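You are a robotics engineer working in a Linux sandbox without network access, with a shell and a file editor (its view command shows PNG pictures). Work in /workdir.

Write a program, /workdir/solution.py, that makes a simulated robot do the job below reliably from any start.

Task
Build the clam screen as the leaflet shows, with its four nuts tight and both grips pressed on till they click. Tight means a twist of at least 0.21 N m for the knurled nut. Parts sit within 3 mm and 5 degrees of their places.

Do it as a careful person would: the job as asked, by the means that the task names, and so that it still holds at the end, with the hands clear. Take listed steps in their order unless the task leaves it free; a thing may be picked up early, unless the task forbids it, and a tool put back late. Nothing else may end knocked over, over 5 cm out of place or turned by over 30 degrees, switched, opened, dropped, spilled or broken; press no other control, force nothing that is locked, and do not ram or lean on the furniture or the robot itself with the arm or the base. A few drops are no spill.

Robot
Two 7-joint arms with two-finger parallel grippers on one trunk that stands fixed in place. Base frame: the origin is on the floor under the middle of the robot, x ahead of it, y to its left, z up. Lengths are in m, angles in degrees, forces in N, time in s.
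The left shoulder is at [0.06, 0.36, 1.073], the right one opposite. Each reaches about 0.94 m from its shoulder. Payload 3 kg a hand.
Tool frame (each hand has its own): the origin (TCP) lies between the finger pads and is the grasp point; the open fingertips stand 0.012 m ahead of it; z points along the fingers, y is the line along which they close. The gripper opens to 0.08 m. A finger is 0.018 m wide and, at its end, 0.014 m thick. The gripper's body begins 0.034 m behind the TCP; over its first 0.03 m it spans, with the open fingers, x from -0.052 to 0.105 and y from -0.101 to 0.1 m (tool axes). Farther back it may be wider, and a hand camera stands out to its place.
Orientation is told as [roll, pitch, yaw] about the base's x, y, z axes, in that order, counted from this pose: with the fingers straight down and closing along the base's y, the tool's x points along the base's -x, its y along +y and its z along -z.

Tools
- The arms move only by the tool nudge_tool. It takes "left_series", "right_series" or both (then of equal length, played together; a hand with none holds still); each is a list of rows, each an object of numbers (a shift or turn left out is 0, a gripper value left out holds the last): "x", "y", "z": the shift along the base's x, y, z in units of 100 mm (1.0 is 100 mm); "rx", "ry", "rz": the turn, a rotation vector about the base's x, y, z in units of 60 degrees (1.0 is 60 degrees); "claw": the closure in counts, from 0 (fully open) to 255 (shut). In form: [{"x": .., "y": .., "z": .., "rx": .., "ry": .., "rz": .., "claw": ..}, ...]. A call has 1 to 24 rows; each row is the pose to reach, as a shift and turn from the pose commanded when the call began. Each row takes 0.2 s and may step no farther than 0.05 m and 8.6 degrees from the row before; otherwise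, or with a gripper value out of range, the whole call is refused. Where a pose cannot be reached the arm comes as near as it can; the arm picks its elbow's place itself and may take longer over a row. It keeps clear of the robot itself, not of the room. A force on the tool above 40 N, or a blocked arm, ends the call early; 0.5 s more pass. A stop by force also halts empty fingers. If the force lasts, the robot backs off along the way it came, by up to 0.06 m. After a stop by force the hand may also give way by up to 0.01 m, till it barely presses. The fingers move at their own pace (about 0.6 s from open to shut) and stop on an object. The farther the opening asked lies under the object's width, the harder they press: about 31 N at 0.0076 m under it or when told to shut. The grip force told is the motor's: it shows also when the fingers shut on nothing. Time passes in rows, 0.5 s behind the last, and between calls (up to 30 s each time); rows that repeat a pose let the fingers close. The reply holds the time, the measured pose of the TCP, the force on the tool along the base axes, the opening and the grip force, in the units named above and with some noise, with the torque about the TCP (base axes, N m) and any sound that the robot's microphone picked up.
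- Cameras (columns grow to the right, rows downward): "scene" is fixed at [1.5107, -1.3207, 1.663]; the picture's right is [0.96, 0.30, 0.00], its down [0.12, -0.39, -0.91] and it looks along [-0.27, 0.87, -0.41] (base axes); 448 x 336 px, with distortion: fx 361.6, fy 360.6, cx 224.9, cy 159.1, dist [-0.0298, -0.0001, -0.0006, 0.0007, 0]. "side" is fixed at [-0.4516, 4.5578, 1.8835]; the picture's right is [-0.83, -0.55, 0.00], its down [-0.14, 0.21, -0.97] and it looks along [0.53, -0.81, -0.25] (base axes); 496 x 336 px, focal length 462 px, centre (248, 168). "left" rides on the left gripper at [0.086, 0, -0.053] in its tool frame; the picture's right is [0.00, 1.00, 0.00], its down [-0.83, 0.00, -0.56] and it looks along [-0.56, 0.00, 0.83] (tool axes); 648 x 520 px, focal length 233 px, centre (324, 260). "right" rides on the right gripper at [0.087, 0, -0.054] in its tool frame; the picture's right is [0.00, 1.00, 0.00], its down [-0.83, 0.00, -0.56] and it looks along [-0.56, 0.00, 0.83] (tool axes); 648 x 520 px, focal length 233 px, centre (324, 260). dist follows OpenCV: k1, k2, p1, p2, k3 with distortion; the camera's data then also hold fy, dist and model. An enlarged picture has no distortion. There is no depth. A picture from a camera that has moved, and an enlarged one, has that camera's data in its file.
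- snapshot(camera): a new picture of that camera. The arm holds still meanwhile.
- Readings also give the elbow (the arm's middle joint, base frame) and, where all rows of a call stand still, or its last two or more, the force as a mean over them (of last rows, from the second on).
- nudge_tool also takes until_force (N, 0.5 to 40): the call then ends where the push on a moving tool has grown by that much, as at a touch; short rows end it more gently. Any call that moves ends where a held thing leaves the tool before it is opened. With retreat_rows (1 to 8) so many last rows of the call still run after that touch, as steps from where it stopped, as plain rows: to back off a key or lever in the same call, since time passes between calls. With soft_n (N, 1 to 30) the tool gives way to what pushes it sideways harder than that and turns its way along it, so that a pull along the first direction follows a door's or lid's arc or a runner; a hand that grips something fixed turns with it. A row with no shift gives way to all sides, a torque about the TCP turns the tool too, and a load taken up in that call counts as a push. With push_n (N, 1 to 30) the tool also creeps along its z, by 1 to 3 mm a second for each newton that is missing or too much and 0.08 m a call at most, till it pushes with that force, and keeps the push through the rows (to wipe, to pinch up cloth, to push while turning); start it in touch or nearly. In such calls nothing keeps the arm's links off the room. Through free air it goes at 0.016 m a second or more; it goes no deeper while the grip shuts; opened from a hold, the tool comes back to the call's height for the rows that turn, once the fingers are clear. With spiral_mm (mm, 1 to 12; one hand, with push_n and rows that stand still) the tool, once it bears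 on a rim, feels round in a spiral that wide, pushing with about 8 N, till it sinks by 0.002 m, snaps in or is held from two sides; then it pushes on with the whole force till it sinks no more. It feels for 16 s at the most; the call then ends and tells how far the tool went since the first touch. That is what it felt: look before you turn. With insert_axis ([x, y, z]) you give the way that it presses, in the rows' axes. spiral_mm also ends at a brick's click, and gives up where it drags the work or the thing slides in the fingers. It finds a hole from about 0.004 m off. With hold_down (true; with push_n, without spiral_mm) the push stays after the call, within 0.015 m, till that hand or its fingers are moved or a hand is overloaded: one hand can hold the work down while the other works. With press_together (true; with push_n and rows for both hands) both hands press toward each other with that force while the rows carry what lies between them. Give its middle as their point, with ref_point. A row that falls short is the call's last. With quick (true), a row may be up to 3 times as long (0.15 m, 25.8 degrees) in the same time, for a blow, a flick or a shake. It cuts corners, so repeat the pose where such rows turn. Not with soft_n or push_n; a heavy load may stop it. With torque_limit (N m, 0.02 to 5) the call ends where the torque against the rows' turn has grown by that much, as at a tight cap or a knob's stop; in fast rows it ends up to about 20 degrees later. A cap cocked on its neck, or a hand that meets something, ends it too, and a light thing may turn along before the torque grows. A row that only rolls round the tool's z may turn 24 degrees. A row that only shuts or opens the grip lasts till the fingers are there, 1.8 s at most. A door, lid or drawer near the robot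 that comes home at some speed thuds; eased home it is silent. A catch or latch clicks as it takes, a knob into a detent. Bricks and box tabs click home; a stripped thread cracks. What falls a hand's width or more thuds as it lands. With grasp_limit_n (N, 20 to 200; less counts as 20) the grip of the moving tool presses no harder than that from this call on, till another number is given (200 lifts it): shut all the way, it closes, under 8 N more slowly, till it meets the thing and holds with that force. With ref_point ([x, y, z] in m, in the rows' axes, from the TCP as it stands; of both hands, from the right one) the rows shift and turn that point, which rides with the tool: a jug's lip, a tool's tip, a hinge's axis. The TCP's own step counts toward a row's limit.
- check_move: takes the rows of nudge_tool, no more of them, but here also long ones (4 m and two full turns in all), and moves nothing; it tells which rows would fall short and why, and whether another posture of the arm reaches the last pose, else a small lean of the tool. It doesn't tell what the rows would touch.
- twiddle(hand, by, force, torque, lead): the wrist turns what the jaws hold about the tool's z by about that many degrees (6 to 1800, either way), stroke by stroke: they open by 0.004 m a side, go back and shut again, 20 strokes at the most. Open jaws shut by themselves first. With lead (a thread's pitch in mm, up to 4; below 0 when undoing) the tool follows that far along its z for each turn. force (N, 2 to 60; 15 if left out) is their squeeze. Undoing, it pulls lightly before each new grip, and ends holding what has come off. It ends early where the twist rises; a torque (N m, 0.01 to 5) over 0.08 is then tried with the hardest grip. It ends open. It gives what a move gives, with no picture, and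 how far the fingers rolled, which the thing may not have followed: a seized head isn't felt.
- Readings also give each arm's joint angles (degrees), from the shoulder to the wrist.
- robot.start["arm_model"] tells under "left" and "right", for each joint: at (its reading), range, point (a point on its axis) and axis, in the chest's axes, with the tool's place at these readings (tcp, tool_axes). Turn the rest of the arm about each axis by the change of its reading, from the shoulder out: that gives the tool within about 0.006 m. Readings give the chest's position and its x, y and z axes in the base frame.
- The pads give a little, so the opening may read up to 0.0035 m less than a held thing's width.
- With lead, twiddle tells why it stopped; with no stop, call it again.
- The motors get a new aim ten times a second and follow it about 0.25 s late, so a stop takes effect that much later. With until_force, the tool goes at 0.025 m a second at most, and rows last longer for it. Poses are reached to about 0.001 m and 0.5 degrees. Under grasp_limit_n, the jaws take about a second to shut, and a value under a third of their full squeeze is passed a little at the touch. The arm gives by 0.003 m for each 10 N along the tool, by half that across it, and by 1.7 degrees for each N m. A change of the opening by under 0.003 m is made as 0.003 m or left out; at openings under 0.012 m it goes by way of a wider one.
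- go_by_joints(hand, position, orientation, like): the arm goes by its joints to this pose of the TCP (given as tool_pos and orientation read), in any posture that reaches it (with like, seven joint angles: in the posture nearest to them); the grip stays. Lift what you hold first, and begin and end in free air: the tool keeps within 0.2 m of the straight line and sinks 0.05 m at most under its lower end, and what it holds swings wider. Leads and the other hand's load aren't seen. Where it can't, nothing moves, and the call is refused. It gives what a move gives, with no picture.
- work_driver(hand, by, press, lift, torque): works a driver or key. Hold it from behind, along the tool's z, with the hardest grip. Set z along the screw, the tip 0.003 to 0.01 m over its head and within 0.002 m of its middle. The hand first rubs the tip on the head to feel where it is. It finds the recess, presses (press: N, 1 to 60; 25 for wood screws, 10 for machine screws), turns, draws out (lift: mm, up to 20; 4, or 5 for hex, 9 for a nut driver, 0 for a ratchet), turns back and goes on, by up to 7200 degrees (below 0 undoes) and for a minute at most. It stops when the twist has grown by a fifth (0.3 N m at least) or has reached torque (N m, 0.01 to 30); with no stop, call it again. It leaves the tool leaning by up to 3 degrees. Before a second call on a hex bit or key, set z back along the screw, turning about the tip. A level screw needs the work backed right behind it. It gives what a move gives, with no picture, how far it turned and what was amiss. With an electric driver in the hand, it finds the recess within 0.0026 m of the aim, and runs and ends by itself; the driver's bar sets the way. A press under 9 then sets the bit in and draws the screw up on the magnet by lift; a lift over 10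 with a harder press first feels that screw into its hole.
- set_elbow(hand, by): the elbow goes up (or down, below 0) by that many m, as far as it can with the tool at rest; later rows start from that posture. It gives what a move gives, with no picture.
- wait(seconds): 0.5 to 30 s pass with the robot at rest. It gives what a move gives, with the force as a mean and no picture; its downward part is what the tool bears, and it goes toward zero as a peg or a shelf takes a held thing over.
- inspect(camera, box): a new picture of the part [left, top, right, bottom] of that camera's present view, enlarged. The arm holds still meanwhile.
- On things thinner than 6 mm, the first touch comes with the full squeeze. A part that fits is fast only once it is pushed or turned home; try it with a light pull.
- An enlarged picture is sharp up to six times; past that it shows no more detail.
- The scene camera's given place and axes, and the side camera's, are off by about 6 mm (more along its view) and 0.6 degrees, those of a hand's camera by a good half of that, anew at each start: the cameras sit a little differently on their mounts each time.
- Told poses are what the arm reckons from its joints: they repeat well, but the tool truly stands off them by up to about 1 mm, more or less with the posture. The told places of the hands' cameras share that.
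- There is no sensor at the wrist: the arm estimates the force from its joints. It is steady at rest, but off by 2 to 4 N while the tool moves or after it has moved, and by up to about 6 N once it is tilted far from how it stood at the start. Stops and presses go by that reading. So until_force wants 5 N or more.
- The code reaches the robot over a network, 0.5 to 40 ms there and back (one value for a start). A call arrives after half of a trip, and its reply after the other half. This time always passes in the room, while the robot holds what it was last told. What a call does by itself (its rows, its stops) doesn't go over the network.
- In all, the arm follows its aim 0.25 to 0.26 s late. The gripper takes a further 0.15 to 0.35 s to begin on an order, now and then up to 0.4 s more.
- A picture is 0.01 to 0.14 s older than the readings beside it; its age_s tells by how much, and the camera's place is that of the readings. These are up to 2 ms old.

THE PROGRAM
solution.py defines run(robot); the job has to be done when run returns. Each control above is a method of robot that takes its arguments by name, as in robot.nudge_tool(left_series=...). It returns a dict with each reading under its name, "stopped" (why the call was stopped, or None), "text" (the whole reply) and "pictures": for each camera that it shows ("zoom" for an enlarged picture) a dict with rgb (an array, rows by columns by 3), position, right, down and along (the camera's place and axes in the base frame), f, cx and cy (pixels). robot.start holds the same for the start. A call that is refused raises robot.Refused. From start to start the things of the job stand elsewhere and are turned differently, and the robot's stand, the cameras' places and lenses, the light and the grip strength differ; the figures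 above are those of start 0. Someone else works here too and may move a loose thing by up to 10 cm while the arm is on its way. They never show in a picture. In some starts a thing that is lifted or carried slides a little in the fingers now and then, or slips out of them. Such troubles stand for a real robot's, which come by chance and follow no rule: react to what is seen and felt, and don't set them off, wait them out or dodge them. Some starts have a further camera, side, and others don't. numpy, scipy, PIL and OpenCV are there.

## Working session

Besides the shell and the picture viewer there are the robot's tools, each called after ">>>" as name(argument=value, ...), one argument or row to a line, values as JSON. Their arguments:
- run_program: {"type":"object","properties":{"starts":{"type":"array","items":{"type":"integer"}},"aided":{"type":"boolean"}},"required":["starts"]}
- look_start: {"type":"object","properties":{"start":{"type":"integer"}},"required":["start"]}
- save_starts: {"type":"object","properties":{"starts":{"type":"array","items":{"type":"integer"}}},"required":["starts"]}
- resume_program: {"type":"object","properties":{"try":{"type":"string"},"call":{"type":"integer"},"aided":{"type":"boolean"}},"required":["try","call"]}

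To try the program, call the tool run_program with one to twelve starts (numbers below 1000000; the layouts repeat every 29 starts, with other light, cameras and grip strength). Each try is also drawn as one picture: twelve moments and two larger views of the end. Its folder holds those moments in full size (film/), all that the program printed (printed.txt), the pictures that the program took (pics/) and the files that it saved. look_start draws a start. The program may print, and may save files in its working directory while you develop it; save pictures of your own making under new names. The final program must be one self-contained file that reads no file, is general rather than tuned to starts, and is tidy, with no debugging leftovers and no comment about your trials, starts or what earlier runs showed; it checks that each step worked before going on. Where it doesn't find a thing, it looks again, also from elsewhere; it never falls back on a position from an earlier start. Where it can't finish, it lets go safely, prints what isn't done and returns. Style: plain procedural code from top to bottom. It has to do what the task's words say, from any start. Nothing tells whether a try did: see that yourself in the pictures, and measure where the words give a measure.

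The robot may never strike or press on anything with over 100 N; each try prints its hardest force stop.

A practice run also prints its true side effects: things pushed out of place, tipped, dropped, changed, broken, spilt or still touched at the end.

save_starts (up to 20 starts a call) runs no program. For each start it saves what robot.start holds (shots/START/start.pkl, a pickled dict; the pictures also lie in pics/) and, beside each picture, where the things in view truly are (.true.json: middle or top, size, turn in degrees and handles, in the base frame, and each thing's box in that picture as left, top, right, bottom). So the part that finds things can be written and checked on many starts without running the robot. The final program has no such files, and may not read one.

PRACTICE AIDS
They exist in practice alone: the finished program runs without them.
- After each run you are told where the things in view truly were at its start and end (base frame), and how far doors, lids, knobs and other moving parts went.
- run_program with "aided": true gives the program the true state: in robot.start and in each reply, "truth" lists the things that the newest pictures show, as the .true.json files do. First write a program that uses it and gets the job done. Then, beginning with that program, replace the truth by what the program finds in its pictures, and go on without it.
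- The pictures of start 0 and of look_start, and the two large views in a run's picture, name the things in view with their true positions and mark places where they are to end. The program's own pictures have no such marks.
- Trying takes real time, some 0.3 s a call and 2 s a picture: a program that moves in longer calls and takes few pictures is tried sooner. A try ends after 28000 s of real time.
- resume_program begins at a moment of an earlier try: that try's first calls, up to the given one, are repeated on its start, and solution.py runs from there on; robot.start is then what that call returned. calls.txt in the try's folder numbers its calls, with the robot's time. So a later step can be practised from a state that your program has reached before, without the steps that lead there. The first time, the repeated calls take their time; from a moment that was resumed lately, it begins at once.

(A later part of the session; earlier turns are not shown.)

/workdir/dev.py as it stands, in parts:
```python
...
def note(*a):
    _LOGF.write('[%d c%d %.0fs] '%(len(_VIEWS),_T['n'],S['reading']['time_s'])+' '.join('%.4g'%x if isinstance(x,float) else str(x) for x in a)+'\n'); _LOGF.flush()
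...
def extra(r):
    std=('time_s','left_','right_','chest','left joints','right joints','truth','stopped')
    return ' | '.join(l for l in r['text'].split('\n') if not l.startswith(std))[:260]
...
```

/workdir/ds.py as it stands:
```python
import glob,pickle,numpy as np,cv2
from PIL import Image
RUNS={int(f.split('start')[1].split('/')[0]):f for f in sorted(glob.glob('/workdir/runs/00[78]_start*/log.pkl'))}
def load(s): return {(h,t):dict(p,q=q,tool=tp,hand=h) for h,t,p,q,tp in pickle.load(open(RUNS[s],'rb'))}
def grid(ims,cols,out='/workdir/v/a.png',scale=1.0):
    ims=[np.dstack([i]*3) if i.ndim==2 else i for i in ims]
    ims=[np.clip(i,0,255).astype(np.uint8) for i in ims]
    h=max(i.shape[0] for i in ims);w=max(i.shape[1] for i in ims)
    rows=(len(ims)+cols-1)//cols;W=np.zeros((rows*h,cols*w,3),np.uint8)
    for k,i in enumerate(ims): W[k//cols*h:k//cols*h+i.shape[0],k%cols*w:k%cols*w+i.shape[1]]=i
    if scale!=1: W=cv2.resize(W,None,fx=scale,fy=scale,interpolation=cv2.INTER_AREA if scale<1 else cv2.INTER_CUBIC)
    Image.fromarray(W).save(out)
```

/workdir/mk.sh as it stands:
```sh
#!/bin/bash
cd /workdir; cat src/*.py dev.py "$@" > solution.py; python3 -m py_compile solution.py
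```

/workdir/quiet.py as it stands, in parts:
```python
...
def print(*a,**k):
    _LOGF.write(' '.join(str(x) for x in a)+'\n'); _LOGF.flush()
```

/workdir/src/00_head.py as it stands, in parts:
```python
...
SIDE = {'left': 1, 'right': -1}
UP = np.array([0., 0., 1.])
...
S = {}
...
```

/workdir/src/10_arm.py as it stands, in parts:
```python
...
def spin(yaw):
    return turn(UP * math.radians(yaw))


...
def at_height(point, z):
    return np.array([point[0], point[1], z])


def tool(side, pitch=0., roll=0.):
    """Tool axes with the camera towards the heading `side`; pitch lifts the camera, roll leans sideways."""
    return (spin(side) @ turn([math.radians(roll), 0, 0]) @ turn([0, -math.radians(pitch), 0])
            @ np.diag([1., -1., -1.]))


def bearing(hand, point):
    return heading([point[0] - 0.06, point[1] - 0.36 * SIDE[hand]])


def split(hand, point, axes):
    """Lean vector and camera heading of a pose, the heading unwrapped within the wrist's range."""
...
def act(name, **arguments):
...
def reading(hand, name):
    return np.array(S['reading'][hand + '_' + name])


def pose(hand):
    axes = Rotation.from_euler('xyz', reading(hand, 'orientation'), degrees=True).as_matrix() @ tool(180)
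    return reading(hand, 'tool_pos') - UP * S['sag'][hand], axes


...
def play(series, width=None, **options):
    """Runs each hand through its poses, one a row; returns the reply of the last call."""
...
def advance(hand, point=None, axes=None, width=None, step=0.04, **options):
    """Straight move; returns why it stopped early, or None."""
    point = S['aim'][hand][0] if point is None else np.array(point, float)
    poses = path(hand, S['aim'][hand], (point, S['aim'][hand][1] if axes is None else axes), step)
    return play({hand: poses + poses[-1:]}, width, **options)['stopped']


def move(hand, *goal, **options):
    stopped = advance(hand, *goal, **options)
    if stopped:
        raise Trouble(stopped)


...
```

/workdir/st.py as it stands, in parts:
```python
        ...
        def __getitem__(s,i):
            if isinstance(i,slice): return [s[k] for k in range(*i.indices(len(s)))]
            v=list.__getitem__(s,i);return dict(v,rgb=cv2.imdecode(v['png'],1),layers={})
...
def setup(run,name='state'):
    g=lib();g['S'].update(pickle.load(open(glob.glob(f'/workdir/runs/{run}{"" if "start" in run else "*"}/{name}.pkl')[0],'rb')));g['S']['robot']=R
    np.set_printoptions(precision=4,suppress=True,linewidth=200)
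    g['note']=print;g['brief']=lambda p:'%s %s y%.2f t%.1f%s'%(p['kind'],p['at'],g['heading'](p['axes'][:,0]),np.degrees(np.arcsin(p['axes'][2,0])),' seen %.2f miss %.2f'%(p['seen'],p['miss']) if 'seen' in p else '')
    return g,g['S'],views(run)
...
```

```bash
cd /workdir && cat > e7.py <<'EOF'
def nut(hand):
    act('snapshot',camera=hand); p=pose(hand)[0]
    t=min([t for t in _T['truth'] if t['name']=='knurled nut'],key=lambda t:np.linalg.norm(t['centre']-p))
    return t['yaw']
@guarded
def run(robot):
    S.update(robot=robot, reading=robot.start, sounds='', mount={hand: np.zeros(6) for hand in SIDE}, sag=dict.fromkeys(SIDE, 0.), hold=dict.fromkeys(SIDE)); h='left'
    act('wait',seconds=0.5); S['aim']={k:pose(k) for k in SIDE}
    note(nut(h))
    r=act('twiddle',hand=h,by=470,lead=1.0); note('free',r['stopped'],extra(r),nut(h)); S['aim'][h]=pose(h)
    p=S['aim'][h][0]
    def stroke(N,steps):
        play({h:[S['aim'][h]]*4},0.042)
        move(h,p,tool(bearing(h,p)+200))
        play({h:[S['aim'][h]]*8},0,grasp_limit_n=N)
        out=[]
        for d in steps:
            move(h,p,spin(-d)@S['aim'][h][1]); t=reading(h,'wrist_torque')[2]
            out.append('%d:%d/%.2f'%(d,nut(h),t))
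        note('N',N,reading(h,'grasp_force'),reading(h,'gripper_width'),' '.join(out))
    stroke(20,[8]*14)
    stroke(20,[8]*4+[40])
    for N in (23,27,31,36,200):
        stroke(N,[4,4,8,40]); stroke(N,[40])
    play({h:[S['aim'][h]]*4},0.042)
    move(h,p,tool(bearing(h,p)+100))
    play({h:[S['aim'][h]]*8},0,grasp_limit_n=20)
    out=[]
    for d in [4]*10:
        move(h,p,spin(d)@S['aim'][h][1]); t=reading(h,'wrist_torque')[2]
        out.append('%d:%d/%.2f'%(d,nut(h),t))
    note('undo 20',' '.join(out))
    play({h:[S['aim'][h]]*8},0,grasp_limit_n=200)
    out=[]
    for d in [4]*14:
        move(h,p,spin(d)@S['aim'][h][1]); t=reading(h,'wrist_torque')[2]
        out.append('%d:%d/%.2f'%(d,nut(h),t))
    note('undo 200',' '.join(out))
EOF
./mk.sh e7.py
```

```text
(no output)
```

>>> resume_program(
  try="015_start2",
  call=349,
  aided=true,
)

```text
start 2: the program ran to its end; ended at 894 s after 181 calls; force stops 0; side effects: cs nut0 is still touched; picture: runs/020_start2/film.png
truly, at the start (base frame, m): screen frame middle [0.776, 0.0, 0.749], turned 92.0 degrees; notched strip middle [0.743, 0.445, 0.728], turned 2.0 degrees; clamp strip middle [0.747, 0.266, 0.736], turned 9.0 degrees; notched strip middle [0.739, 0.32, 0.74], turned 9.0 degrees; clamp strip middle [0.731, 0.373, 0.736], turned 9.0 degrees; screen bar middle [0.651, -0.288, 0.738], turned -6.0 degrees; screen bar middle [0.693, -0.292, 0.738], turned -6.0 degrees; screen bar middle [0.736, -0.296, 0.738], turned -6.0 degrees; screen bar middle [0.779, -0.3, 0.738], turned -6.0 degrees; screen bar middle [0.822, -0.304, 0.738], turned -6.0 degrees; screen bar middle [0.865, -0.308, 0.738], turned -6.0 degrees; screen bar middle [0.909, -0.313, 0.738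], turned 174.0 degrees; hand grip middle [0.604, 0.03, 0.732], turned 154.0 degrees; hand grip middle [0.591, -0.104, 0.732], turned 93.0 degrees; knurled nut middle [0.572, -0.195, 0.729], turned 60.0 degrees; knurled nut middle [0.639, -0.034, 0.729], turned 101.0 degrees
truly, at the end (base frame, m): screen frame middle [0.66, -0.001, 0.749], turned 92.0 degrees; notched strip middle [0.574, -0.005, 0.748], turned 92.0 degrees; clamp strip middle [0.575, -0.004, 0.76], turned 92.0 degrees; notched strip middle [0.745, 0.001, 0.748], turned 92.0 degrees; clamp strip middle [0.744, 0.002, 0.76], turned 92.0 degrees; screen bar middle [0.663, -0.101, 0.752], turned 92.0 degrees; screen bar middle [0.663, -0.068, 0.752], turned -88.0 degrees; screen bar middle [0.659, -0.002, 0.752], turned 92.0 degrees; screen bar middle [0.66, -0.035, 0.752], turned 92.0 degrees; screen bar middle [0.658, 0.031, 0.752], turned 92.0 degrees; screen bar middle [0.658, 0.064, 0.752], turned -88.0 degrees; screen bar middle [0.656, 0.097, 0.752], turned 92.0 degrees; hand grip middle [0.69, 0.519, 0.732], turned -66.0 degrees; hand grip middle [0.695, -0.457, 0.732], turned -89.0 degrees; knurled nut middle [0.739, 0.137, 0.774], turned 162.0 degrees; knurled nut middle [0.616, -0.428, 0.729], turned 69.0 degrees
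```

```bash
cd /workdir && cut -c1-300 runs/020_start2/log.txt
```

```text
[0 c2 686s] -17
[0 c4 727s] free None fingers rolled: 470.0 | strokes: 4 -126
[0 c36 750s] N 20 18.8 0.0269 8:-134/0.06 8:-142/-0.08 8:-150/-0.13 8:-158/-0.12 8:-166/-0.08 8:-174/-0.13 8:178/-0.11 8:170/0.00 8:162/-0.06 8:154/0.03 8:147/0.25 8:147/0.18 8:147/0.12 8:146/0.28
[0 c49 764s] N 20 20.8 0.0277 8:146/0.10 8:146/-0.06 8:145/0.29 8:144/0.31 40:144/-0.03
[0 c60 776s] N 23 19.7 0.0269 4:144/0.16 4:144/0.01 8:144/0.09 40:143/0.24
[0 c65 784s] N 23 22.9 0.0277 40:142/0.11
[0 c76 796s] N 27 23.9 0.0269 4:142/0.29 4:142/0.27 8:142/-0.04 40:140/-0.05
[0 c81 804s] N 27 24.1 0.0277 40:140/0.15
[0 c92 816s] N 31 24.5 0.0269 4:140/0.06 4:140/-0.02 8:139/0.03 40:139/-0.12
[0 c97 824s] N 31 23.9 0.0274 40:139/0.23
[0 c108 835s] N 36 33.9 0.0272 4:136/0.36 4:135/0.19 8:135/0.04 40:135/-0.11
[0 c113 843s] N 36 34.4 0.0272 40:134/0.26
[0 c124 854s] N 200 42.2 0.0274 4:134/0.43 4:132/0.53 8:131/0.11 40:130/0.23
[0 c129 862s] N 200 39.8 0.0266 40:130/0.18
[0 c152 879s] undo 20 4:130/-0.29 4:130/-0.27 4:130/-0.13 4:130/0.00 4:130/-0.07 4:131/-0.02 4:131/0.06 4:131/-0.01 4:131/-0.34 4:131/-0.33
[0 c181 894s] undo 200 4:131/-0.25 4:131/-0.14 4:131/-0.14 4:132/-0.15 4:132/0.04 4:132/-0.11 4:133/-0.36 4:137/-0.39 4:141/-0.41 4:145/0.06 4:149/-0.04 4:153/0.19 4:157/0.07 4:162/-0.03
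[0 c181 894s] END
```

```bash
cd /workdir && cat > e7.py <<'EOF'
@guarded
def run(robot):
    S.update(robot=robot, reading=robot.start, sounds='', mount={hand: np.zeros(6) for hand in SIDE}, sag=dict.fromkeys(SIDE, 0.), hold=dict.fromkeys(SIDE)); h='left'
    act('wait',seconds=0.5); S['aim']={k:pose(k) for k in SIDE}
    r=act('twiddle',hand=h,by=600,lead=1.0); note('free',r['stopped'],extra(r)); S['aim'][h]=pose(h)
    p,a=S['aim'][h]
    for N in (20,23,30):
        play({h:[S['aim'][h]]*4},0.042)
        move(h,at_height(p,0.7865),a)
        play({h:[S['aim'][h]]*8},0,grasp_limit_n=N)
        z0=pose(h)[0][2]; out=[]; f0=reading(h,'contact_force')[2]
        for i in range(14):
            advance(h,S['aim'][h][0]-UP*0.0015)
            out.append('%.1f/%.0f/%.0f'%((z0-pose(h)[0][2])*1000,reading(h,'contact_force')[2]-f0,reading(h,'grasp_force')))
            if pose(h)[0][2]<0.7795 or S['reading']['stopped']: break
        note('N',N,reading(h,'grasp_force'),' '.join(out))
        move(h,pose(h)[0])
    play({h:[S['aim'][h]]*4},0.042); move(h,p+UP*0.05)
EOF
./mk.sh e7.py
```

```text
(no output)
```

>>> resume_program(
  try="015_start2",
  call=349,
  aided=true,
)

```text
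start 2: the program ran to its end; ended at 797 s after 55 calls; force stops 0; side effects: none; picture: runs/021_start2/film.png
truly, at the start (base frame, m): screen frame middle [0.776, 0.0, 0.749], turned 92.0 degrees; notched strip middle [0.743, 0.445, 0.728], turned 2.0 degrees; clamp strip middle [0.747, 0.266, 0.736], turned 9.0 degrees; notched strip middle [0.739, 0.32, 0.74], turned 9.0 degrees; clamp strip middle [0.731, 0.373, 0.736], turned 9.0 degrees; screen bar middle [0.651, -0.288, 0.738], turned -6.0 degrees; screen bar middle [0.693, -0.292, 0.738], turned -6.0 degrees; screen bar middle [0.736, -0.296, 0.738], turned -6.0 degrees; screen bar middle [0.779, -0.3, 0.738], turned -6.0 degrees; screen bar middle [0.822, -0.304, 0.738], turned -6.0 degrees; screen bar middle [0.865, -0.308, 0.738], turned -6.0 degrees; screen bar middle [0.909, -0.313, 0.738], turned 174.0 degrees; hand grip middle [0.604, 0.03, 0.732], turned 154.0 degrees; hand grip middle [0.591, -0.104, 0.732], turned 93.0 degrees; knurled nut middle [0.572, -0.195, 0.729], turned 60.0 degrees; knurled nut middle [0.639, -0.034, 0.729], turned 101.0 degrees
truly, at the end (base frame, m): screen frame middle [0.66, -0.001, 0.749], turned 92.0 degrees; notched strip middle [0.574, -0.005, 0.748], turned 92.0 degrees; clamp strip middle [0.575, -0.004, 0.76], turned 92.0 degrees; notched strip middle [0.745, 0.002, 0.748], turned 92.0 degrees; clamp strip middle [0.744, 0.003, 0.76], turned 92.0 degrees; screen bar middle [0.663, -0.101, 0.752], turned 92.0 degrees; screen bar middle [0.663, -0.067, 0.752], turned -88.0 degrees; screen bar middle [0.659, -0.002, 0.752], turned 92.0 degrees; screen bar middle [0.66, -0.035, 0.752], turned 92.0 degrees; screen bar middle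 [0.658, 0.031, 0.752], turned 92.0 degrees; screen bar middle [0.658, 0.064, 0.752], turned -88.0 degrees; screen bar middle [0.656, 0.097, 0.752], turned 92.0 degrees; hand grip middle [0.69, 0.519, 0.732], turned -66.0 degrees; hand grip middle [0.695, -0.457, 0.732], turned -89.0 degrees; knurled nut middle [0.739, 0.137, 0.774], turned 144.0 degrees; knurled nut middle [0.565, 0.209, 0.729], turned 84.0 degrees
```

```bash
cd /workdir && cut -c1-300 runs/021_start2/log.txt
```

```text
[0 c2 737s] free None fingers rolled: 600.0 | strokes: 5
[0 c19 756s] N 20 21.1 0.0/4/20 0.0/6/21 0.1/8/21 0.1/12/20 0.1/14/20 3.1/11/21 3.1/14/21 3.1/16/21 3.1/18/21 3.2/22/21 3.2/24/21 3.2/26/21 3.3/30/20 8.9/21/21
[0 c37 776s] N 23 21.8 0.0/4/21 0.1/5/21 0.1/9/21 0.1/11/21 0.4/14/21 3.2/10/21 3.2/13/21 3.2/16/21 3.3/19/21 3.4/21/21 3.5/23/21 3.6/24/21 5.6/12/22 9.1/21/22
[0 c52 792s] N 30 26.2 0.0/2/25 0.0/7/25 0.1/9/25 0.1/12/25 0.1/14/25 1.0/16/25 1.4/18/26 4.8/16/26 4.8/19/25 4.9/21/25 8.9/17/26
[0 c55 797s] END
```

```bash
cd /workdir
cat > t20.py <<'EOF'
from st import *
ims=[]
for run in ('017_start3','017_start0','017_start5','017_start9'):
    g,S,V=setup(run)
    idx=[i for i in range(len(V)) if list.__getitem__(V,i)['held'] and list.__getitem__(V,i)['held']['kind'] in('blue','red')]
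    print(run,idx,[list.__getitem__(V,i)['held']['kind'][0] for i in idx])
    for i in (idx[1],idx[-1]):
        ims.append(V[i]['rgb'][::1,120:528].copy())
a=np.vstack([np.hstack(ims[:4]),np.hstack(ims[4:])])
cv2.imwrite('v/a.png',cv2.resize(a,None,fx=0.8,fy=0.8,interpolation=cv2.INTER_AREA)[...,::-1])
EOF
python3 t20.py
```

```text
017_start3 [33, 34, 35, 36, 37, 38, 45, 46, 47, 48, 49, 50, 227, 228, 235, 236, 239, 240, 247, 248, 251, 252, 259, 260, 261, 262, 263, 264, 273, 274, 275, 276, 277, 278, 305, 306, 315, 316, 317, 318, 325, 326, 327, 328, 333, 334, 343, 344, 345, 346, 353, 354, 355, 356] ['b', 'b', 'b', 'b', 'b', 'b', 'b', 'b', 'b', 'b', 'b', 'b', 'b', 'b', 'b', 'b', 'b', 'b', 'b', 'b', 'b', 'b', 'b', 'b', 'b', 'b', 'b', 'b', 'b', 'b', 'b', 'b', 'b', 'b', 'b', 'b', 'b', 'b', 'b', 'b', 'b', 'b', 'b', 'b', 'b', 'b', 'b', 'b', 'b', 'b', 'b', 'b', 'b', 'b']
017_start0 [31, 32, 33, 34] ['b', 'b', 'b', 'b']
017_start5 [34, 35, 38, 39, 48, 49, 56, 57, 64, 65, 68, 69, 70, 71, 110, 111, 114, 115] ['b', 'b', 'b', 'b', 'b', 'b', 'b', 'b', 'b', 'b', 'b', 'b', 'b', 'b', 'r', 'r', 'r', 'r']
017_start9 [33, 34, 37, 38, 39, 40, 41, 42, 49, 50, 57, 58, 121, 122, 137, 138] ['b', 'b', 'b', 'b', 'b', 'b', 'b', 'b', 'b', 'b', 'b', 'b', 'b', 'b', 'b', 'b']
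```

View /workdir/v/a.png

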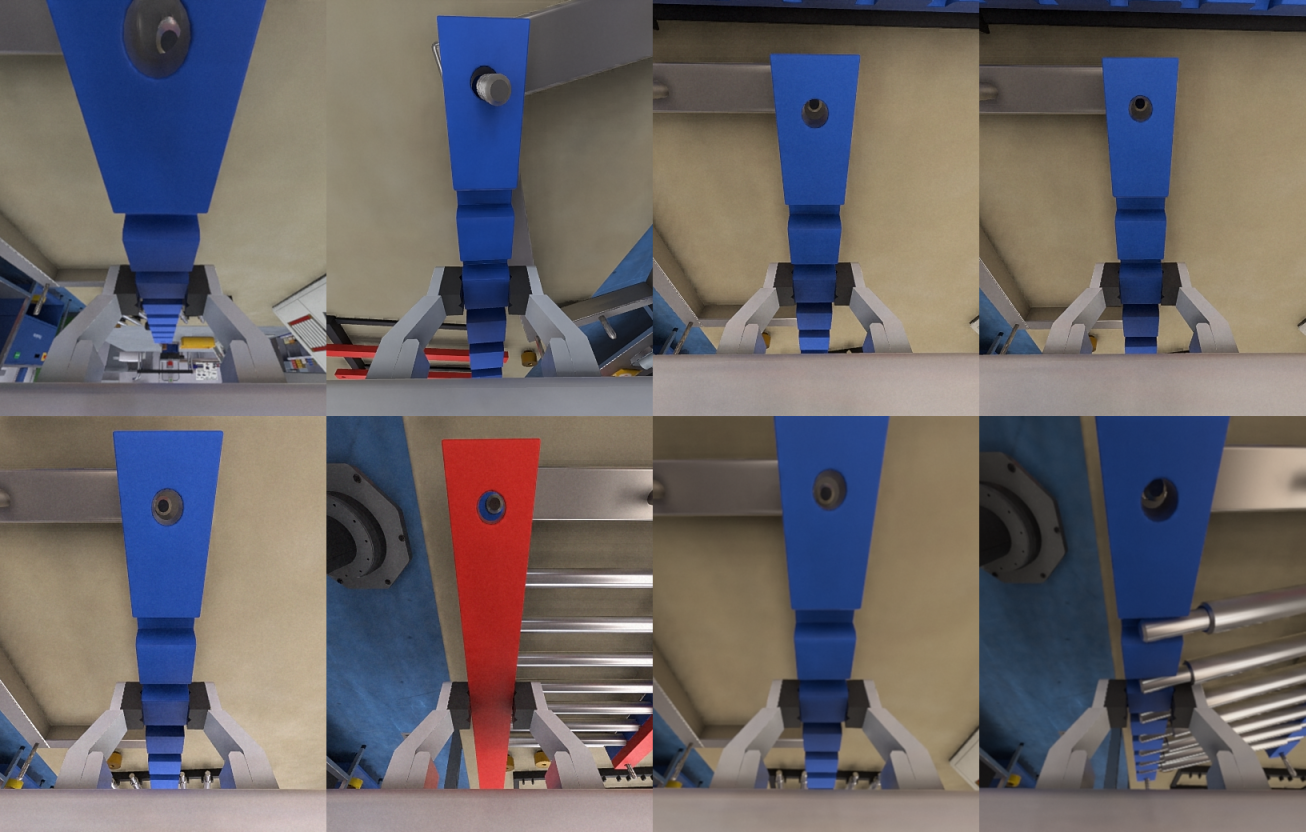

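```bash
cd /workdir && python3 lg.py 017 230; for s in 3 0 9; do echo == $s; grep -E "held|frame |down|entry" runs/017_start$s/log.txt | head -22 | cut -c1-170; done
```

```text
0 |sh@17 |sh@19 |sh@21 |sh@23 |DRAG |Lbl@29 17.6 0.0 |Lbl@35 |Lbl@37 |Lbl@39 |Lbl@41 |Lbl@43 |Lbl@45 |Lbl@47 |Lbl@49 |Lbl@51 |Lbl@53 |Lbl@55 |Lbl@57 |Lbl@59 |Lbl@61 |Lbl@63 |Lbl@65 |Lbl@67 |Lbl@69 |Lbl@71 |Lbl@73 |Lbl@75 |Lbl@77 |Lb
1 |sh@17 |sh@19 |sh@21 <<the fingers do not hold the nut check_hold <@23 c70>> |sh@27 |sh@29 |sh@31 |DRAG |Lbl@37 |Lbl@39 0.6 |Lbl@43 |Lbl@45 |Lbl@47 |Lbl@49 |Lbl@51 10.5 0.6 |Rba@61 0.2 |Rba@65 0.5 |Rba@69 0.1 |Rba@73 0.2 |Rba@77 0
2 |sh@17 |sh@19 |sh@21 |sh@23 |sh@25 |DRAG |Lbl@31 2.2 |Lbl@35 0.3 |Rba@43 -0.5 |Rba@47 -0.4 |Rba@51 -0.6 |Rba@55 0.1 |Rba@59 0.2 |Rba@63 -0.5 |Rba@67 -0.4 <<the hands cannot get at a bar fill < build@75 c286>> <<a bar is not in sig
3 |sh@17 |sh@19 |sh@21 |sh@23 |sh@25 |DRAG |Lbl@31 38.8 38.6 38.5 <<a notched strip does not go into its seat pu@39 c143>> |Lbl@43 38.0 38.0 -0.6 |Lbl@51 |Lbl@53 |Lbl@55 |Lbl@57 |Lbl@59 |Lbl@61 |Lbl@63 |Lbl@65 |Lbl@67 |Lbl@69 |Lbl@7
4 |sh@17 |sh@19 |sh@21 |sh@23 |sh@25 <<the hands cannot get at the frame bring_fram@27 c100>> <<the hands cannot get at the frame bring_fram@31 c112>> <<the hands cannot get at the frame bring_fram@35 c122>> <<the hands cannot get a
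5 |sh@18 |sh@20 |sh@22 |sh@24 |sh@26 |DRAG |Lbl@32 0.4 |Lbl@36 0.1 |Rbl@44 |Rbl@46 1.3 |Rbl@54 0.9 |Rbl@62 1.3 |Rbl@66 3.8 1.3 |Rba@76 0.5 |Rba@80 1.0 |Rba@84 0.7 |Rba@88 0.3 |Rba@92 0.7 |Rba@96 1.0 |Rba@100 0.5 |Lre@108 0.5 |Lre@11
6 |sh@17 |sh@19 ! 6 (left hand): the held thing left th! <<stopped in row 6 (left hand): the held thing@21 c59>> |sh@25 |sh@27 |sh@29 |DRAG |Lbl@35 2.5 |Lbl@39 1.4 |Lbl@47 1.4 |Lbl@55 0.9 |Lbl@63 1.7 |Lbl@67 4.3 0.7 |Lbl@77 1.5 |Rba
8 |sh@17 |sh@19 |sh@21 |sh@23 |sh@25 |DRAG |Lbl@31 0.3 |Lbl@35 0.2 <<the hands cannot get at a notched strip fill@43 c157>> |Rbl@47 ! 6 (right hand): the held thing left t! <<stopped in row 6 (right hand): the held thin@49 c175>> |L
9 |sh@17 |sh@19 |sh@21 |sh@23 |sh@25 |DRAG |Lbl@31 -0.1 |Lbl@35 38.3 36.5 1.0 |Rbl@47 2.1 |Lbl@55 1.9 |Rba@63 1.1 |Rba@67 1.0 |Rba@71 0.7 |Rba@75 0.5 |Rba@79 0.9 |Rba@83 0.5 |Rba@87 0.6 |Lba@95 11.1 11.2 10.7 <<a bar does not go int
10 |sh@17 |sh@19 |sh@21 |sh@23 |DRAG |Lbl@29 1.2 <<the hands cannot get at a notched strip fill@33 c121>> <<the hands cannot get at a notched strip fill@37 c133>> |Lbl@41 |Lbl@43 1.7 |Rbl@51 |Rbl@53 3.2 1.7 <<the hands cannot get at 
11 |sh@17 |sh@19 |sh@21 |sh@23 |DRAG |Lbl@29 0.5 |Lbl@33 1.9 |Rbl@41 0.3 |Rbl@45 0.1 |Rbl@53 -0.4 |Rbl@57 0.2 |Rbl@65 0.2 |Rbl@69 -0.3 |Rbl@77 0.6 <<the hands cannot get at a notched strip fill@81 c300>> |Rbl@85 0.0 |Rbl@93 0.1 |Rbl@
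12 |sh@17 |sh@19 |sh@21 |sh@23 |sh@25 |DRAG |Lbl@31 0.3 |Lbl@35 3.4 2.0 |Rbl@45 2.1 <<the hands cannot get at a notched strip fill@49 c188>> |Rbl@53 2.3 |Rbl@57 -0.2 |Rbl@65 3.2 1.4 <<the hands cannot get at a notched strip fill@71 c
== 3
[17 c37 60s] stock frame [ 0.814  -0.1314  0.7305] y87.37 t-0.1 seen 0.73 miss 1.46 bl bl re re ba ba ba ba ba ba ba nu nu nu nu gr gr  ['E-1,2,-2 y0 t0', 'E2,1,-1 y0 t0'
[29 c104 199s] drag frame [ 0.814  -0.1314  0.7305] y87.37 t-0.1 seen 0.73 miss 1.46 frame [ 0.8157 -0.1311  0.7312] y87.39 t-0.0 seen 0.90 miss 0.96 [ 0.67   -0.09   89.
[31 c113 214s] dragged frame [ 0.6695 -0.0905  0.7307] y90.19 t-0.0 seen 0.80 miss 1.19
[34 c124 236s] held blue [ 0.7094 -0.0897  0.7995] y-89.65 t0.6 seen 1.00 miss 0.02 shift [ 0.04 -0.06  0.14] [-0.01 -0.38 -0.05]
[35 c126 237s] held blue [ 0.754  -0.0899  0.7993] y-89.93 t0.6 seen 1.00 miss 0.02 shift [ 0.02 -0.2   0.06] [ 0.02 -0.    0.08]
[35 c126 237s] frame frame [ 0.6717 -0.0905  0.73  ] y90.17 t0.0 seen 1.00 miss 0.21 E-1,0,0 y-0 t0 [0.11 0.15 1.8 ]
[35 c127 238s] entry l [ 0.7568 -0.0404  0.7996] off [-0.  -0.1  0.1] F [-0.7, -0.4, -0.2] T [-0.01, -0.06, -0.01] w 0.0216 36.2  
[35 c128 240s] down 38.8 [ 0.  -0.4  0.5] True
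[36 c131 243s] held blue [ 0.711  -0.0903  0.7985] y-89.92 t-0.1 seen 1.00 miss 0.02 shift [0.01 0.02 0.05] [-0.    0.06 -0.01]
[37 c133 244s] held blue [ 0.7566 -0.0896  0.799 ] y-89.85 t-0.1 seen 1.00 miss 0.02 shift [0.02 0.07 0.06] [-0.01  0.   -0.04]
[37 c133 244s] frame frame [ 0.6715 -0.0902  0.73  ] y90.14 t0.0 seen 1.00 miss 0.19 E-1,0,0 y-0 t0 [0.11 0.15 1.87]
[37 c134 246s] entry l [ 0.7561 -0.0394  0.7992] off [-0.5  0.7 -0.3] F [-0.2, -0.9, -1.0] T [-0.03, -0.06, 0.2] w 0.0216 35.8  
[37 c135 248s] down 38.6 [-0.2  1.2  0.3] True
[38 c138 250s] held blue [ 0.7115 -0.0896  0.7988] y-89.75 t0.1 seen 1.00 miss 0.02 shift [ 0.01 -0.02  0.05] [0.   0.05 0.02]
[39 c140 251s] held blue [ 0.7561 -0.0901  0.7992] y-89.70 t0.1 seen 1.00 miss 0.02 shift [0.02 0.03 0.06] [-0.01  0.01 -0.02]
[39 c140 251s] frame frame [ 0.6714 -0.0904  0.73  ] y90.19 t0.0 seen 1.00 miss 0.24 E-0,0,0 y-0 t0 [0.11 0.15 1.87]
[39 c141 252s] entry l [ 0.7558 -0.0396  0.7993] off [-0.6  0.6 -0.3] F [-0.9, 0.1, -0.8] T [-0.01, -0.07, 0.1] w 0.0216 36.5  
[39 c142 255s] down 38.5 [-0.6  0.1 -0.6] True
[43 c159 288s] stock frame [ 0.6684 -0.0907  0.7302] y90.05 t-0.2 seen 0.71 miss 1.43 bl bl re re ba ba ba ba ba ba ba nu nu nu nu gr gr  ['E-1,1,-1 y-0 t0', 'E-2,1,0 y0 
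[46 c170 316s] held blue [ 0.7089 -0.0926  0.799 ] y-89.41 t0.1 seen 1.00 miss 0.01 shift [-1.47  0.41  0.3 ] [-0.05 -0.21 -0.37]
[47 c172 317s] held blue [ 0.7533 -0.0926  0.7984] y-89.58 t0.1 seen 1.00 miss 0.01 shift [ 0.01 -0.21  0.09] [ 0.01 -0.07  0.06]
[47 c172 317s] frame frame [ 0.6716 -0.09    0.73  ] y90.37 t0.0 seen 1.00 miss 0.21 E-1,0,0 y-0 t0 [0.06 0.13 1.23]
== 0
[17 c38 61s] stock frame [ 0.8745 -0.0426  0.7297] y100.23 t0.0 seen 0.97 miss 0.77 bl bl re re ba ba ba ba ba ba ba nu nu nu nu gr gr  ['E-1,0,-1 y-0 t0', 'E-0,-0,-0 y-0
[27 c94 180s] drag frame [ 0.8745 -0.0426  0.7297] y100.23 t0.0 seen 0.97 miss 0.77 frame [ 0.8741 -0.0428  0.7294] y100.19 t0.2 seen 0.99 miss 0.21 [ 0.675  -0.02   90.2
[29 c103 198s] dragged frame [ 0.6772 -0.0222  0.7297] y89.90 t0.1 seen 0.88 miss 0.60
[32 c114 217s] held blue [ 0.7173 -0.023   0.7988] y-89.87 t0.7 seen 1.00 miss 0.03 shift [0.02 0.02 0.24] [-0.   -0.34  0.17]
[33 c116 218s] held blue [ 0.7628 -0.0224  0.7987] y-90.08 t0.7 seen 1.00 miss 0.02 shift [ 0.01 -0.06  0.15] [ 0.   -0.02  0.01]
[33 c116 218s] frame frame [ 0.6775 -0.0222  0.73  ] y89.99 t0.0 seen 1.00 miss 0.14 E-1,0,0 y0 t0 [0.07 0.12 1.31]
[33 c117 220s] entry l [0.7631 0.027  0.7976] off [ 0.7 -0.7 -0.1] F [0.2, 0.6, -0.6] T [0.03, -0.01, -0.02] w 0.0218 30.9  
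[33 c119 224s] down 17.6 [1.3 1.  2. ] True
[34 c122 227s] held blue [ 0.7179 -0.0224  0.7984] y-89.99 t2.6 seen 1.00 miss 0.05 shift [-0.12  0.22  0.45] [ 0.01 -2.99 -0.19]
[35 c124 228s] held blue [ 0.7625 -0.023   0.7984] y-90.05 t2.9 seen 1.00 miss 0.07 shift [ 0.03 -0.17 -0.26] [-0.   -0.28  0.06]
[35 c124 228s] frame frame [ 0.6774 -0.0223  0.73  ] y89.91 t0.0 seen 1.00 miss 0.20 E-0,0,0 y0 t0 [0.06 0.12 1.21]
[35 c125 230s] entry l [0.7623 0.0269 0.8005] off [-0.1 -0.2 -0.2] F [1.3, -0.6, -0.6] T [0.12, -0.1, 0.1] w 0.0218 31.1  
[35 c127 235s] down 0.0 [-0.4  0.5 -0.4] False
[197 c533 896s] stock frame [ 0.6774 -0.0227  0.7299] y89.79 t-0.0 seen 0.74 miss 1.44 bl re re ba ba ba ba ba ba ba nu nu nu nu gr gr  ['E-1,0,-0 y-0 t0', 'E-2,1,-0 y0 t
[361 c943 1571s] stock frame [ 0.6776 -0.0225  0.7297] y89.95 t-0.1 seen 0.76 miss 1.47 bl re re ba ba ba ba ba ba ba nu nu nu nu gr gr  ['E-0,-0,-1 y-0 t0', 'E-1,0,0 y0 
[525 c1355 2255s] stock frame [ 0.6781 -0.0224  0.7301] y90.03 t-0.0 seen 0.76 miss 1.52 bl re re ba ba ba ba ba ba ba nu nu nu nu gr gr  ['E-0,0,-1 y-0 t0', 'E-1,1,-1 y0
[689 c1765 2928s] stock frame [ 0.6778 -0.0226  0.7295] y89.79 t0.0 seen 0.77 miss 1.41 bl re re ba ba ba ba ba ba ba nu nu nu nu gr gr  ['E-1,0,0 y-0 t0', 'E-2,0,1 y0 t0
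[853 c2176 3602s] stock frame [ 0.6774 -0.0226  0.7295] y89.96 t-0.1 seen 0.79 miss 1.46 bl re re ba ba ba ba ba ba ba nu nu nu nu gr gr  ['E-1,0,-1 y-0 t0', 'E-2,0,-0 y0
[1017 c2587 4264s] stock frame [ 0.6778 -0.0226  0.7301] y89.78 t-0.0 seen 0.74 miss 1.58 bl re re ba ba ba ba ba ba ba nu nu nu nu gr gr  ['E-1,0,-0 y-0 t0', 'E-2,0,1 y0
[1181 c2998 4928s] stock frame [ 0.6775 -0.0227  0.7299] y89.78 t0.0 seen 0.71 miss 1.56 bl re re ba ba ba ba ba ba ba nu nu nu nu gr gr  ['E-1,0,-0 y-0 t0', 'E-1,0,1 y0 
== 9
[17 c38 61s] stock frame [ 0.7969 -0.085   0.73  ] y81.82 t-0.2 seen 0.98 miss 0.59 bl bl re re ba ba ba ba ba ba ba nu nu nu nu gr gr  ['E-0,1,1 y0 t4', 'E-1,-0,2 y-1 t0
[29 c105 203s] drag frame [ 0.7969 -0.085   0.73  ] y81.82 t-0.2 seen 0.98 miss 0.59 frame [ 0.7967 -0.0845  0.7293] y81.87 t0.1 seen 0.91 miss 0.69 [ 0.64   -0.03   89.3
[31 c114 219s] dragged frame [ 0.6409 -0.0313  0.7295] y88.75 t0.1 seen 0.95 miss 0.51
[34 c125 240s] held blue [ 0.6814 -0.0314  0.7984] y89.11 t-0.3 seen 1.00 miss 0.08 shift [-0.    0.64  0.34] [-0.   -0.57 -0.51]
[35 c127 242s] held blue [ 0.7262 -0.0327  0.798 ] y88.98 t-0.3 seen 1.00 miss 0.12 shift [-0.01 -0.35  0.29] [-0.   -0.02  0.13]
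[35 c127 242s] frame frame [ 0.642  -0.0308  0.73  ] y89.09 t0.0 seen 0.96 miss 0.35 E-1,-0,0 y-0 t0 [0.06 0.12 1.22]
[35 c128 243s] entry l [0.7278 0.0181 0.7977] off [-0.   0.4 -0.5] F [-0.4, -0.8, -0.9] T [0.05, 0.08, 0.13] w 0.0218 31.1  head pan, tilt: [1.1, 45.4]
[35 c130 248s] down -0.1 [-0.3 -1.2 -0.7] False
[38 c142 267s] held blue [ 0.6018 -0.0299  0.7985] y89.12 t-0.0 seen 1.00 miss 0.26 shift [-0.    0.03  0.39] [ 0.   -0.11 -0.22]
[39 c144 268s] held blue [ 0.5568 -0.0282  0.7979] y89.13 t0.2 seen 1.00 miss 0.18 shift [-0.    0.05  0.31] [ 0.    0.12 -0.01]
[39 c144 268s] frame frame [ 0.641  -0.0307  0.73  ] y88.57 t0.0 seen 0.70 miss 1.68 E-0,-0,0 y0 t0 [0.07 0.2  1.83]
[39 c145 269s] entry l [0.5577 0.0214 0.797 ] off [ 0.3  0.  -0.7] F [-0.5, 0.8, -0.9] T [-0.04, -0.09, -0.04] w 0.0218 31.6  head pan, tilt: [1.1, 45.4]
[39 c146 271s] down 38.3 [ 0.1 -2.7  1.9] True
[40 c149 274s] held blue [ 0.6003 -0.0288  0.7976] y88.00 t0.2 seen 1.00 miss 0.15 shift [-0.   -0.14  0.33] [-0.   -0.07  0.13]
[41 c151 275s] held blue [ 0.555  -0.0273  0.7973] y88.11 t0.7 seen 1.00 miss 0.11 shift [-0.    0.04  0.25] [ 0.    0.11 -0.01]
[41 c151 275s] frame frame [ 0.6418 -0.0307  0.73  ] y88.86 t0.0 seen 0.70 miss 1.68 E-1,-0,0 y0 t0 [0.07 0.19 1.66]
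[41 c152 276s] entry l [0.5576 0.0217 0.7983] off [-0.3  0.7  0. ] F [-0.1, -0.3, -0.7] T [0.16, -0.03, -0.07] w 0.0218 31.4  head pan, tilt: [1.1, 45.4]
[41 c153 278s] down 36.5 [-0.3 -1.6 -0.2] True
[42 c156 281s] held blue [ 0.6016 -0.0291  0.7992] y88.89 t0.0 seen 1.00 miss 0.11 shift [ 0.   -0.05  0.28] [-0.   -0.01  0.02]
[43 c158 282s] held blue [ 0.5561 -0.028   0.7992] y88.90 t0.1 seen 1.00 miss 0.07 shift [0.   0.04 0.21] [ 0.    0.1  -0.01]
[43 c158 282s] frame frame [ 0.641  -0.0301  0.73  ] y88.42 t0.0 seen 0.67 miss 1.89 E-0,0,0 y1 t0 [0.08 0.2  1.89]
[43 c159 284s] entry l [0.5573 0.0229 0.7994] off [-0.2  0.7  0.7] F [-1.3, 0.0, -0.9] T [0.07, -0.31, 0.08] w 0.0218 32  head pan, tilt: [1.1, 45.4]
```

```bash
cd /workdir && for f in runs/017_start*/log.txt; do echo -n "$(echo $f | cut -d/ -f2): "; grep carried $f | awk '{for(i=1;i<=NF;i++) if($i=="carried") printf "%s%s%s ", $(i+1), ($(i+2)~/^y/?$(i+2):""), ($(i+2)~/^t/?$(i+2):$(i+3))}' | python3 -c "
import sys,re
w=sys.stdin.read().split(); big=[]
for i,x in enumerate(w):
    n=[abs(int(k)) for k in re.findall(r'-?\d+',x)]
    if not n or max(n[:3])>=3: big.append('%d:%s'%(i,x))
print(len(w),' '.join(big[:14]))"; done; grep -h "!!" runs/017_start*/log.txt | cut -d' ' -f4- | sort | uniq -c | cut -c1-220
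```

```text
017_start0: 4 2:E0,0,6y0t6 3:E-1,1,7y-0t6
017_start1: 40 0:E1,-0,-4y0t2 1:E0,1,-3y-0t2 4:E1,-0,6y-0t5 5:E0,0,7y-0t5 28:E-24,-1,-1y24t90 29:E-23,0,-1y27t90
017_start10: 50 0:E1,0,-4y1t2 1:E0,0,-4y0t2 2:E1,0,-5y-0t2 3:E1,-1,-4y-0t2 4:E-0,-1,-7y0t2 5:E-0,-1,-6y-0t2 6:E1,-1,-3y-0t1 7:E0,-2,-4y0t0 8:E1,-1,-6y0t1 9:E1,-1,-5y0t2 10:E-0,-1,-3y0t1 12:E1,0,-5y-0t2 13:E1,0,-4y0t2 14:E1,-2,-8y-0t2
017_start11: 60 2:E-0,0,-5y-0t2 3:E-0,0,-4y0t2 50:E0,-1,-3y0t1 51:E0,-5,-3y0t1 54:E-0,-1,4y0t5 55:E-0,-1,5y0t5 56:E0,-0,-3y-0t2 57:E-0,-1,-3y-0t2 58:E-1,-1,-6y-0t2 59:E-0,-1,-5y0t2
017_start12: 22 2:E-0,1,-6y-0t3 3:E0,1,-5y0t2 4:E1,1,-4y0t1 5:E1,1,-3y0t1 6:E0,1,-5y0t2 7:E-0,1,-4y0t2 8:E1,0,-6y-0t2 9:E0,0,-5y1t2 12:E-1,1,-7y0t2 13:E1,1,-6y0t2 14:E1,1,-4y-0t1 15:E-0,1,-3y-0t1 18:E2,1,6y-1t6 19:E0,0,6y0t6
017_start2: 18 0:E-1,-1,-5y-0t2 1:E-2,-0,-5y-1t2
017_start3: 54 0:E-0,4,-1y-0t1 1:E-0,4,-0y-0t0 2:E-0,3,0y-0t0 3:E-1,4,-0y-0t0 4:E-1,4,0y-0t0 5:E-0,4,-0y-0t0 7:E-1,3,1y-0t0 10:E0,3,1y-0t0 12:E-1,0,-5y0t2 13:E0,-1,-4y1t2 24:E1,-0,5y1t6 25:E1,0,5y0t6 26:E1,-0,4y-0t2 27:E0,-0,4y-0t2
017_start4: 0 
017_start5: 60 4:E-0,-1,-3y1t2 5:E-1,-0,-4y1t2 6:E-1,-0,-3y-0t2 7:E-1,-0,-3y-0t2 8:E-0,-0,-4y1t3 9:E-1,-1,-3y1t3 10:E-1,-1,-9y1t0 11:E-0,-0,-7y0t0 12:E-0,-1,-4y-1t1 13:E-1,-1,-4y-0t1 34:X0.0269 35:X0.0269 36:X0.0269 37:X0.0269
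017_start6: 38 0:E-0,-0,-6y-0t2 1:E-2,0,-5y-0t2 2:E-0,-0,-4y-0t2 3:E0,0,-3y-0t2 4:E0,0,-4y-0t2 5:E-1,0,-4y-0t2 6:E-1,-1,-3y-1t2 7:E-1,-0,-3y-1t2 8:E-0,0,-5y-0t2 9:E-1,1,-4y-0t2 10:E-13,-1,-13y-8t3 11:E14,0,-17y10t6 12:E-1,1,-5y-1t1 13:E-1,5,-5y-0t1
017_start8: 28 4:E-0,0,-4y-1t2 5:E-0,0,-4y-0t2 6:E0,-1,-5y-0t2 7:E0,-0,-4y-0t2 22:E12,2,-1y0t90 23:E13,1,-0y-0t90 24:E13,2,-1y1t90 25:E13,1,-1y1t90 26:E12,1,-1y1t90 27:E13,2,-1y2t90
017_start9: 36 8:E-0,-1,-7y0t2 9:E1,0,-7y0t2 10:E-0,0,-6y-0t2 11:E-0,2,-6y-0t2 32:E-1,0,-5y0t6 33:E-0,1,-5y-1t6 34:E-1,0,-11y-1t7 35:E-1,0,-11y1t7
      2 !! nudge_tool heard: snap
      1 !! nudge_tool stopped in row 4 (left hand): the held thing left the tool; the commanded pose is now the measured one
      1 !! nudge_tool stopped in row 6 (left hand): the held thing left the tool; the commanded pose is now the measured one
      1 !! nudge_tool stopped in row 6 (right hand): the held thing left the tool; the commanded pose is now the measured one
```

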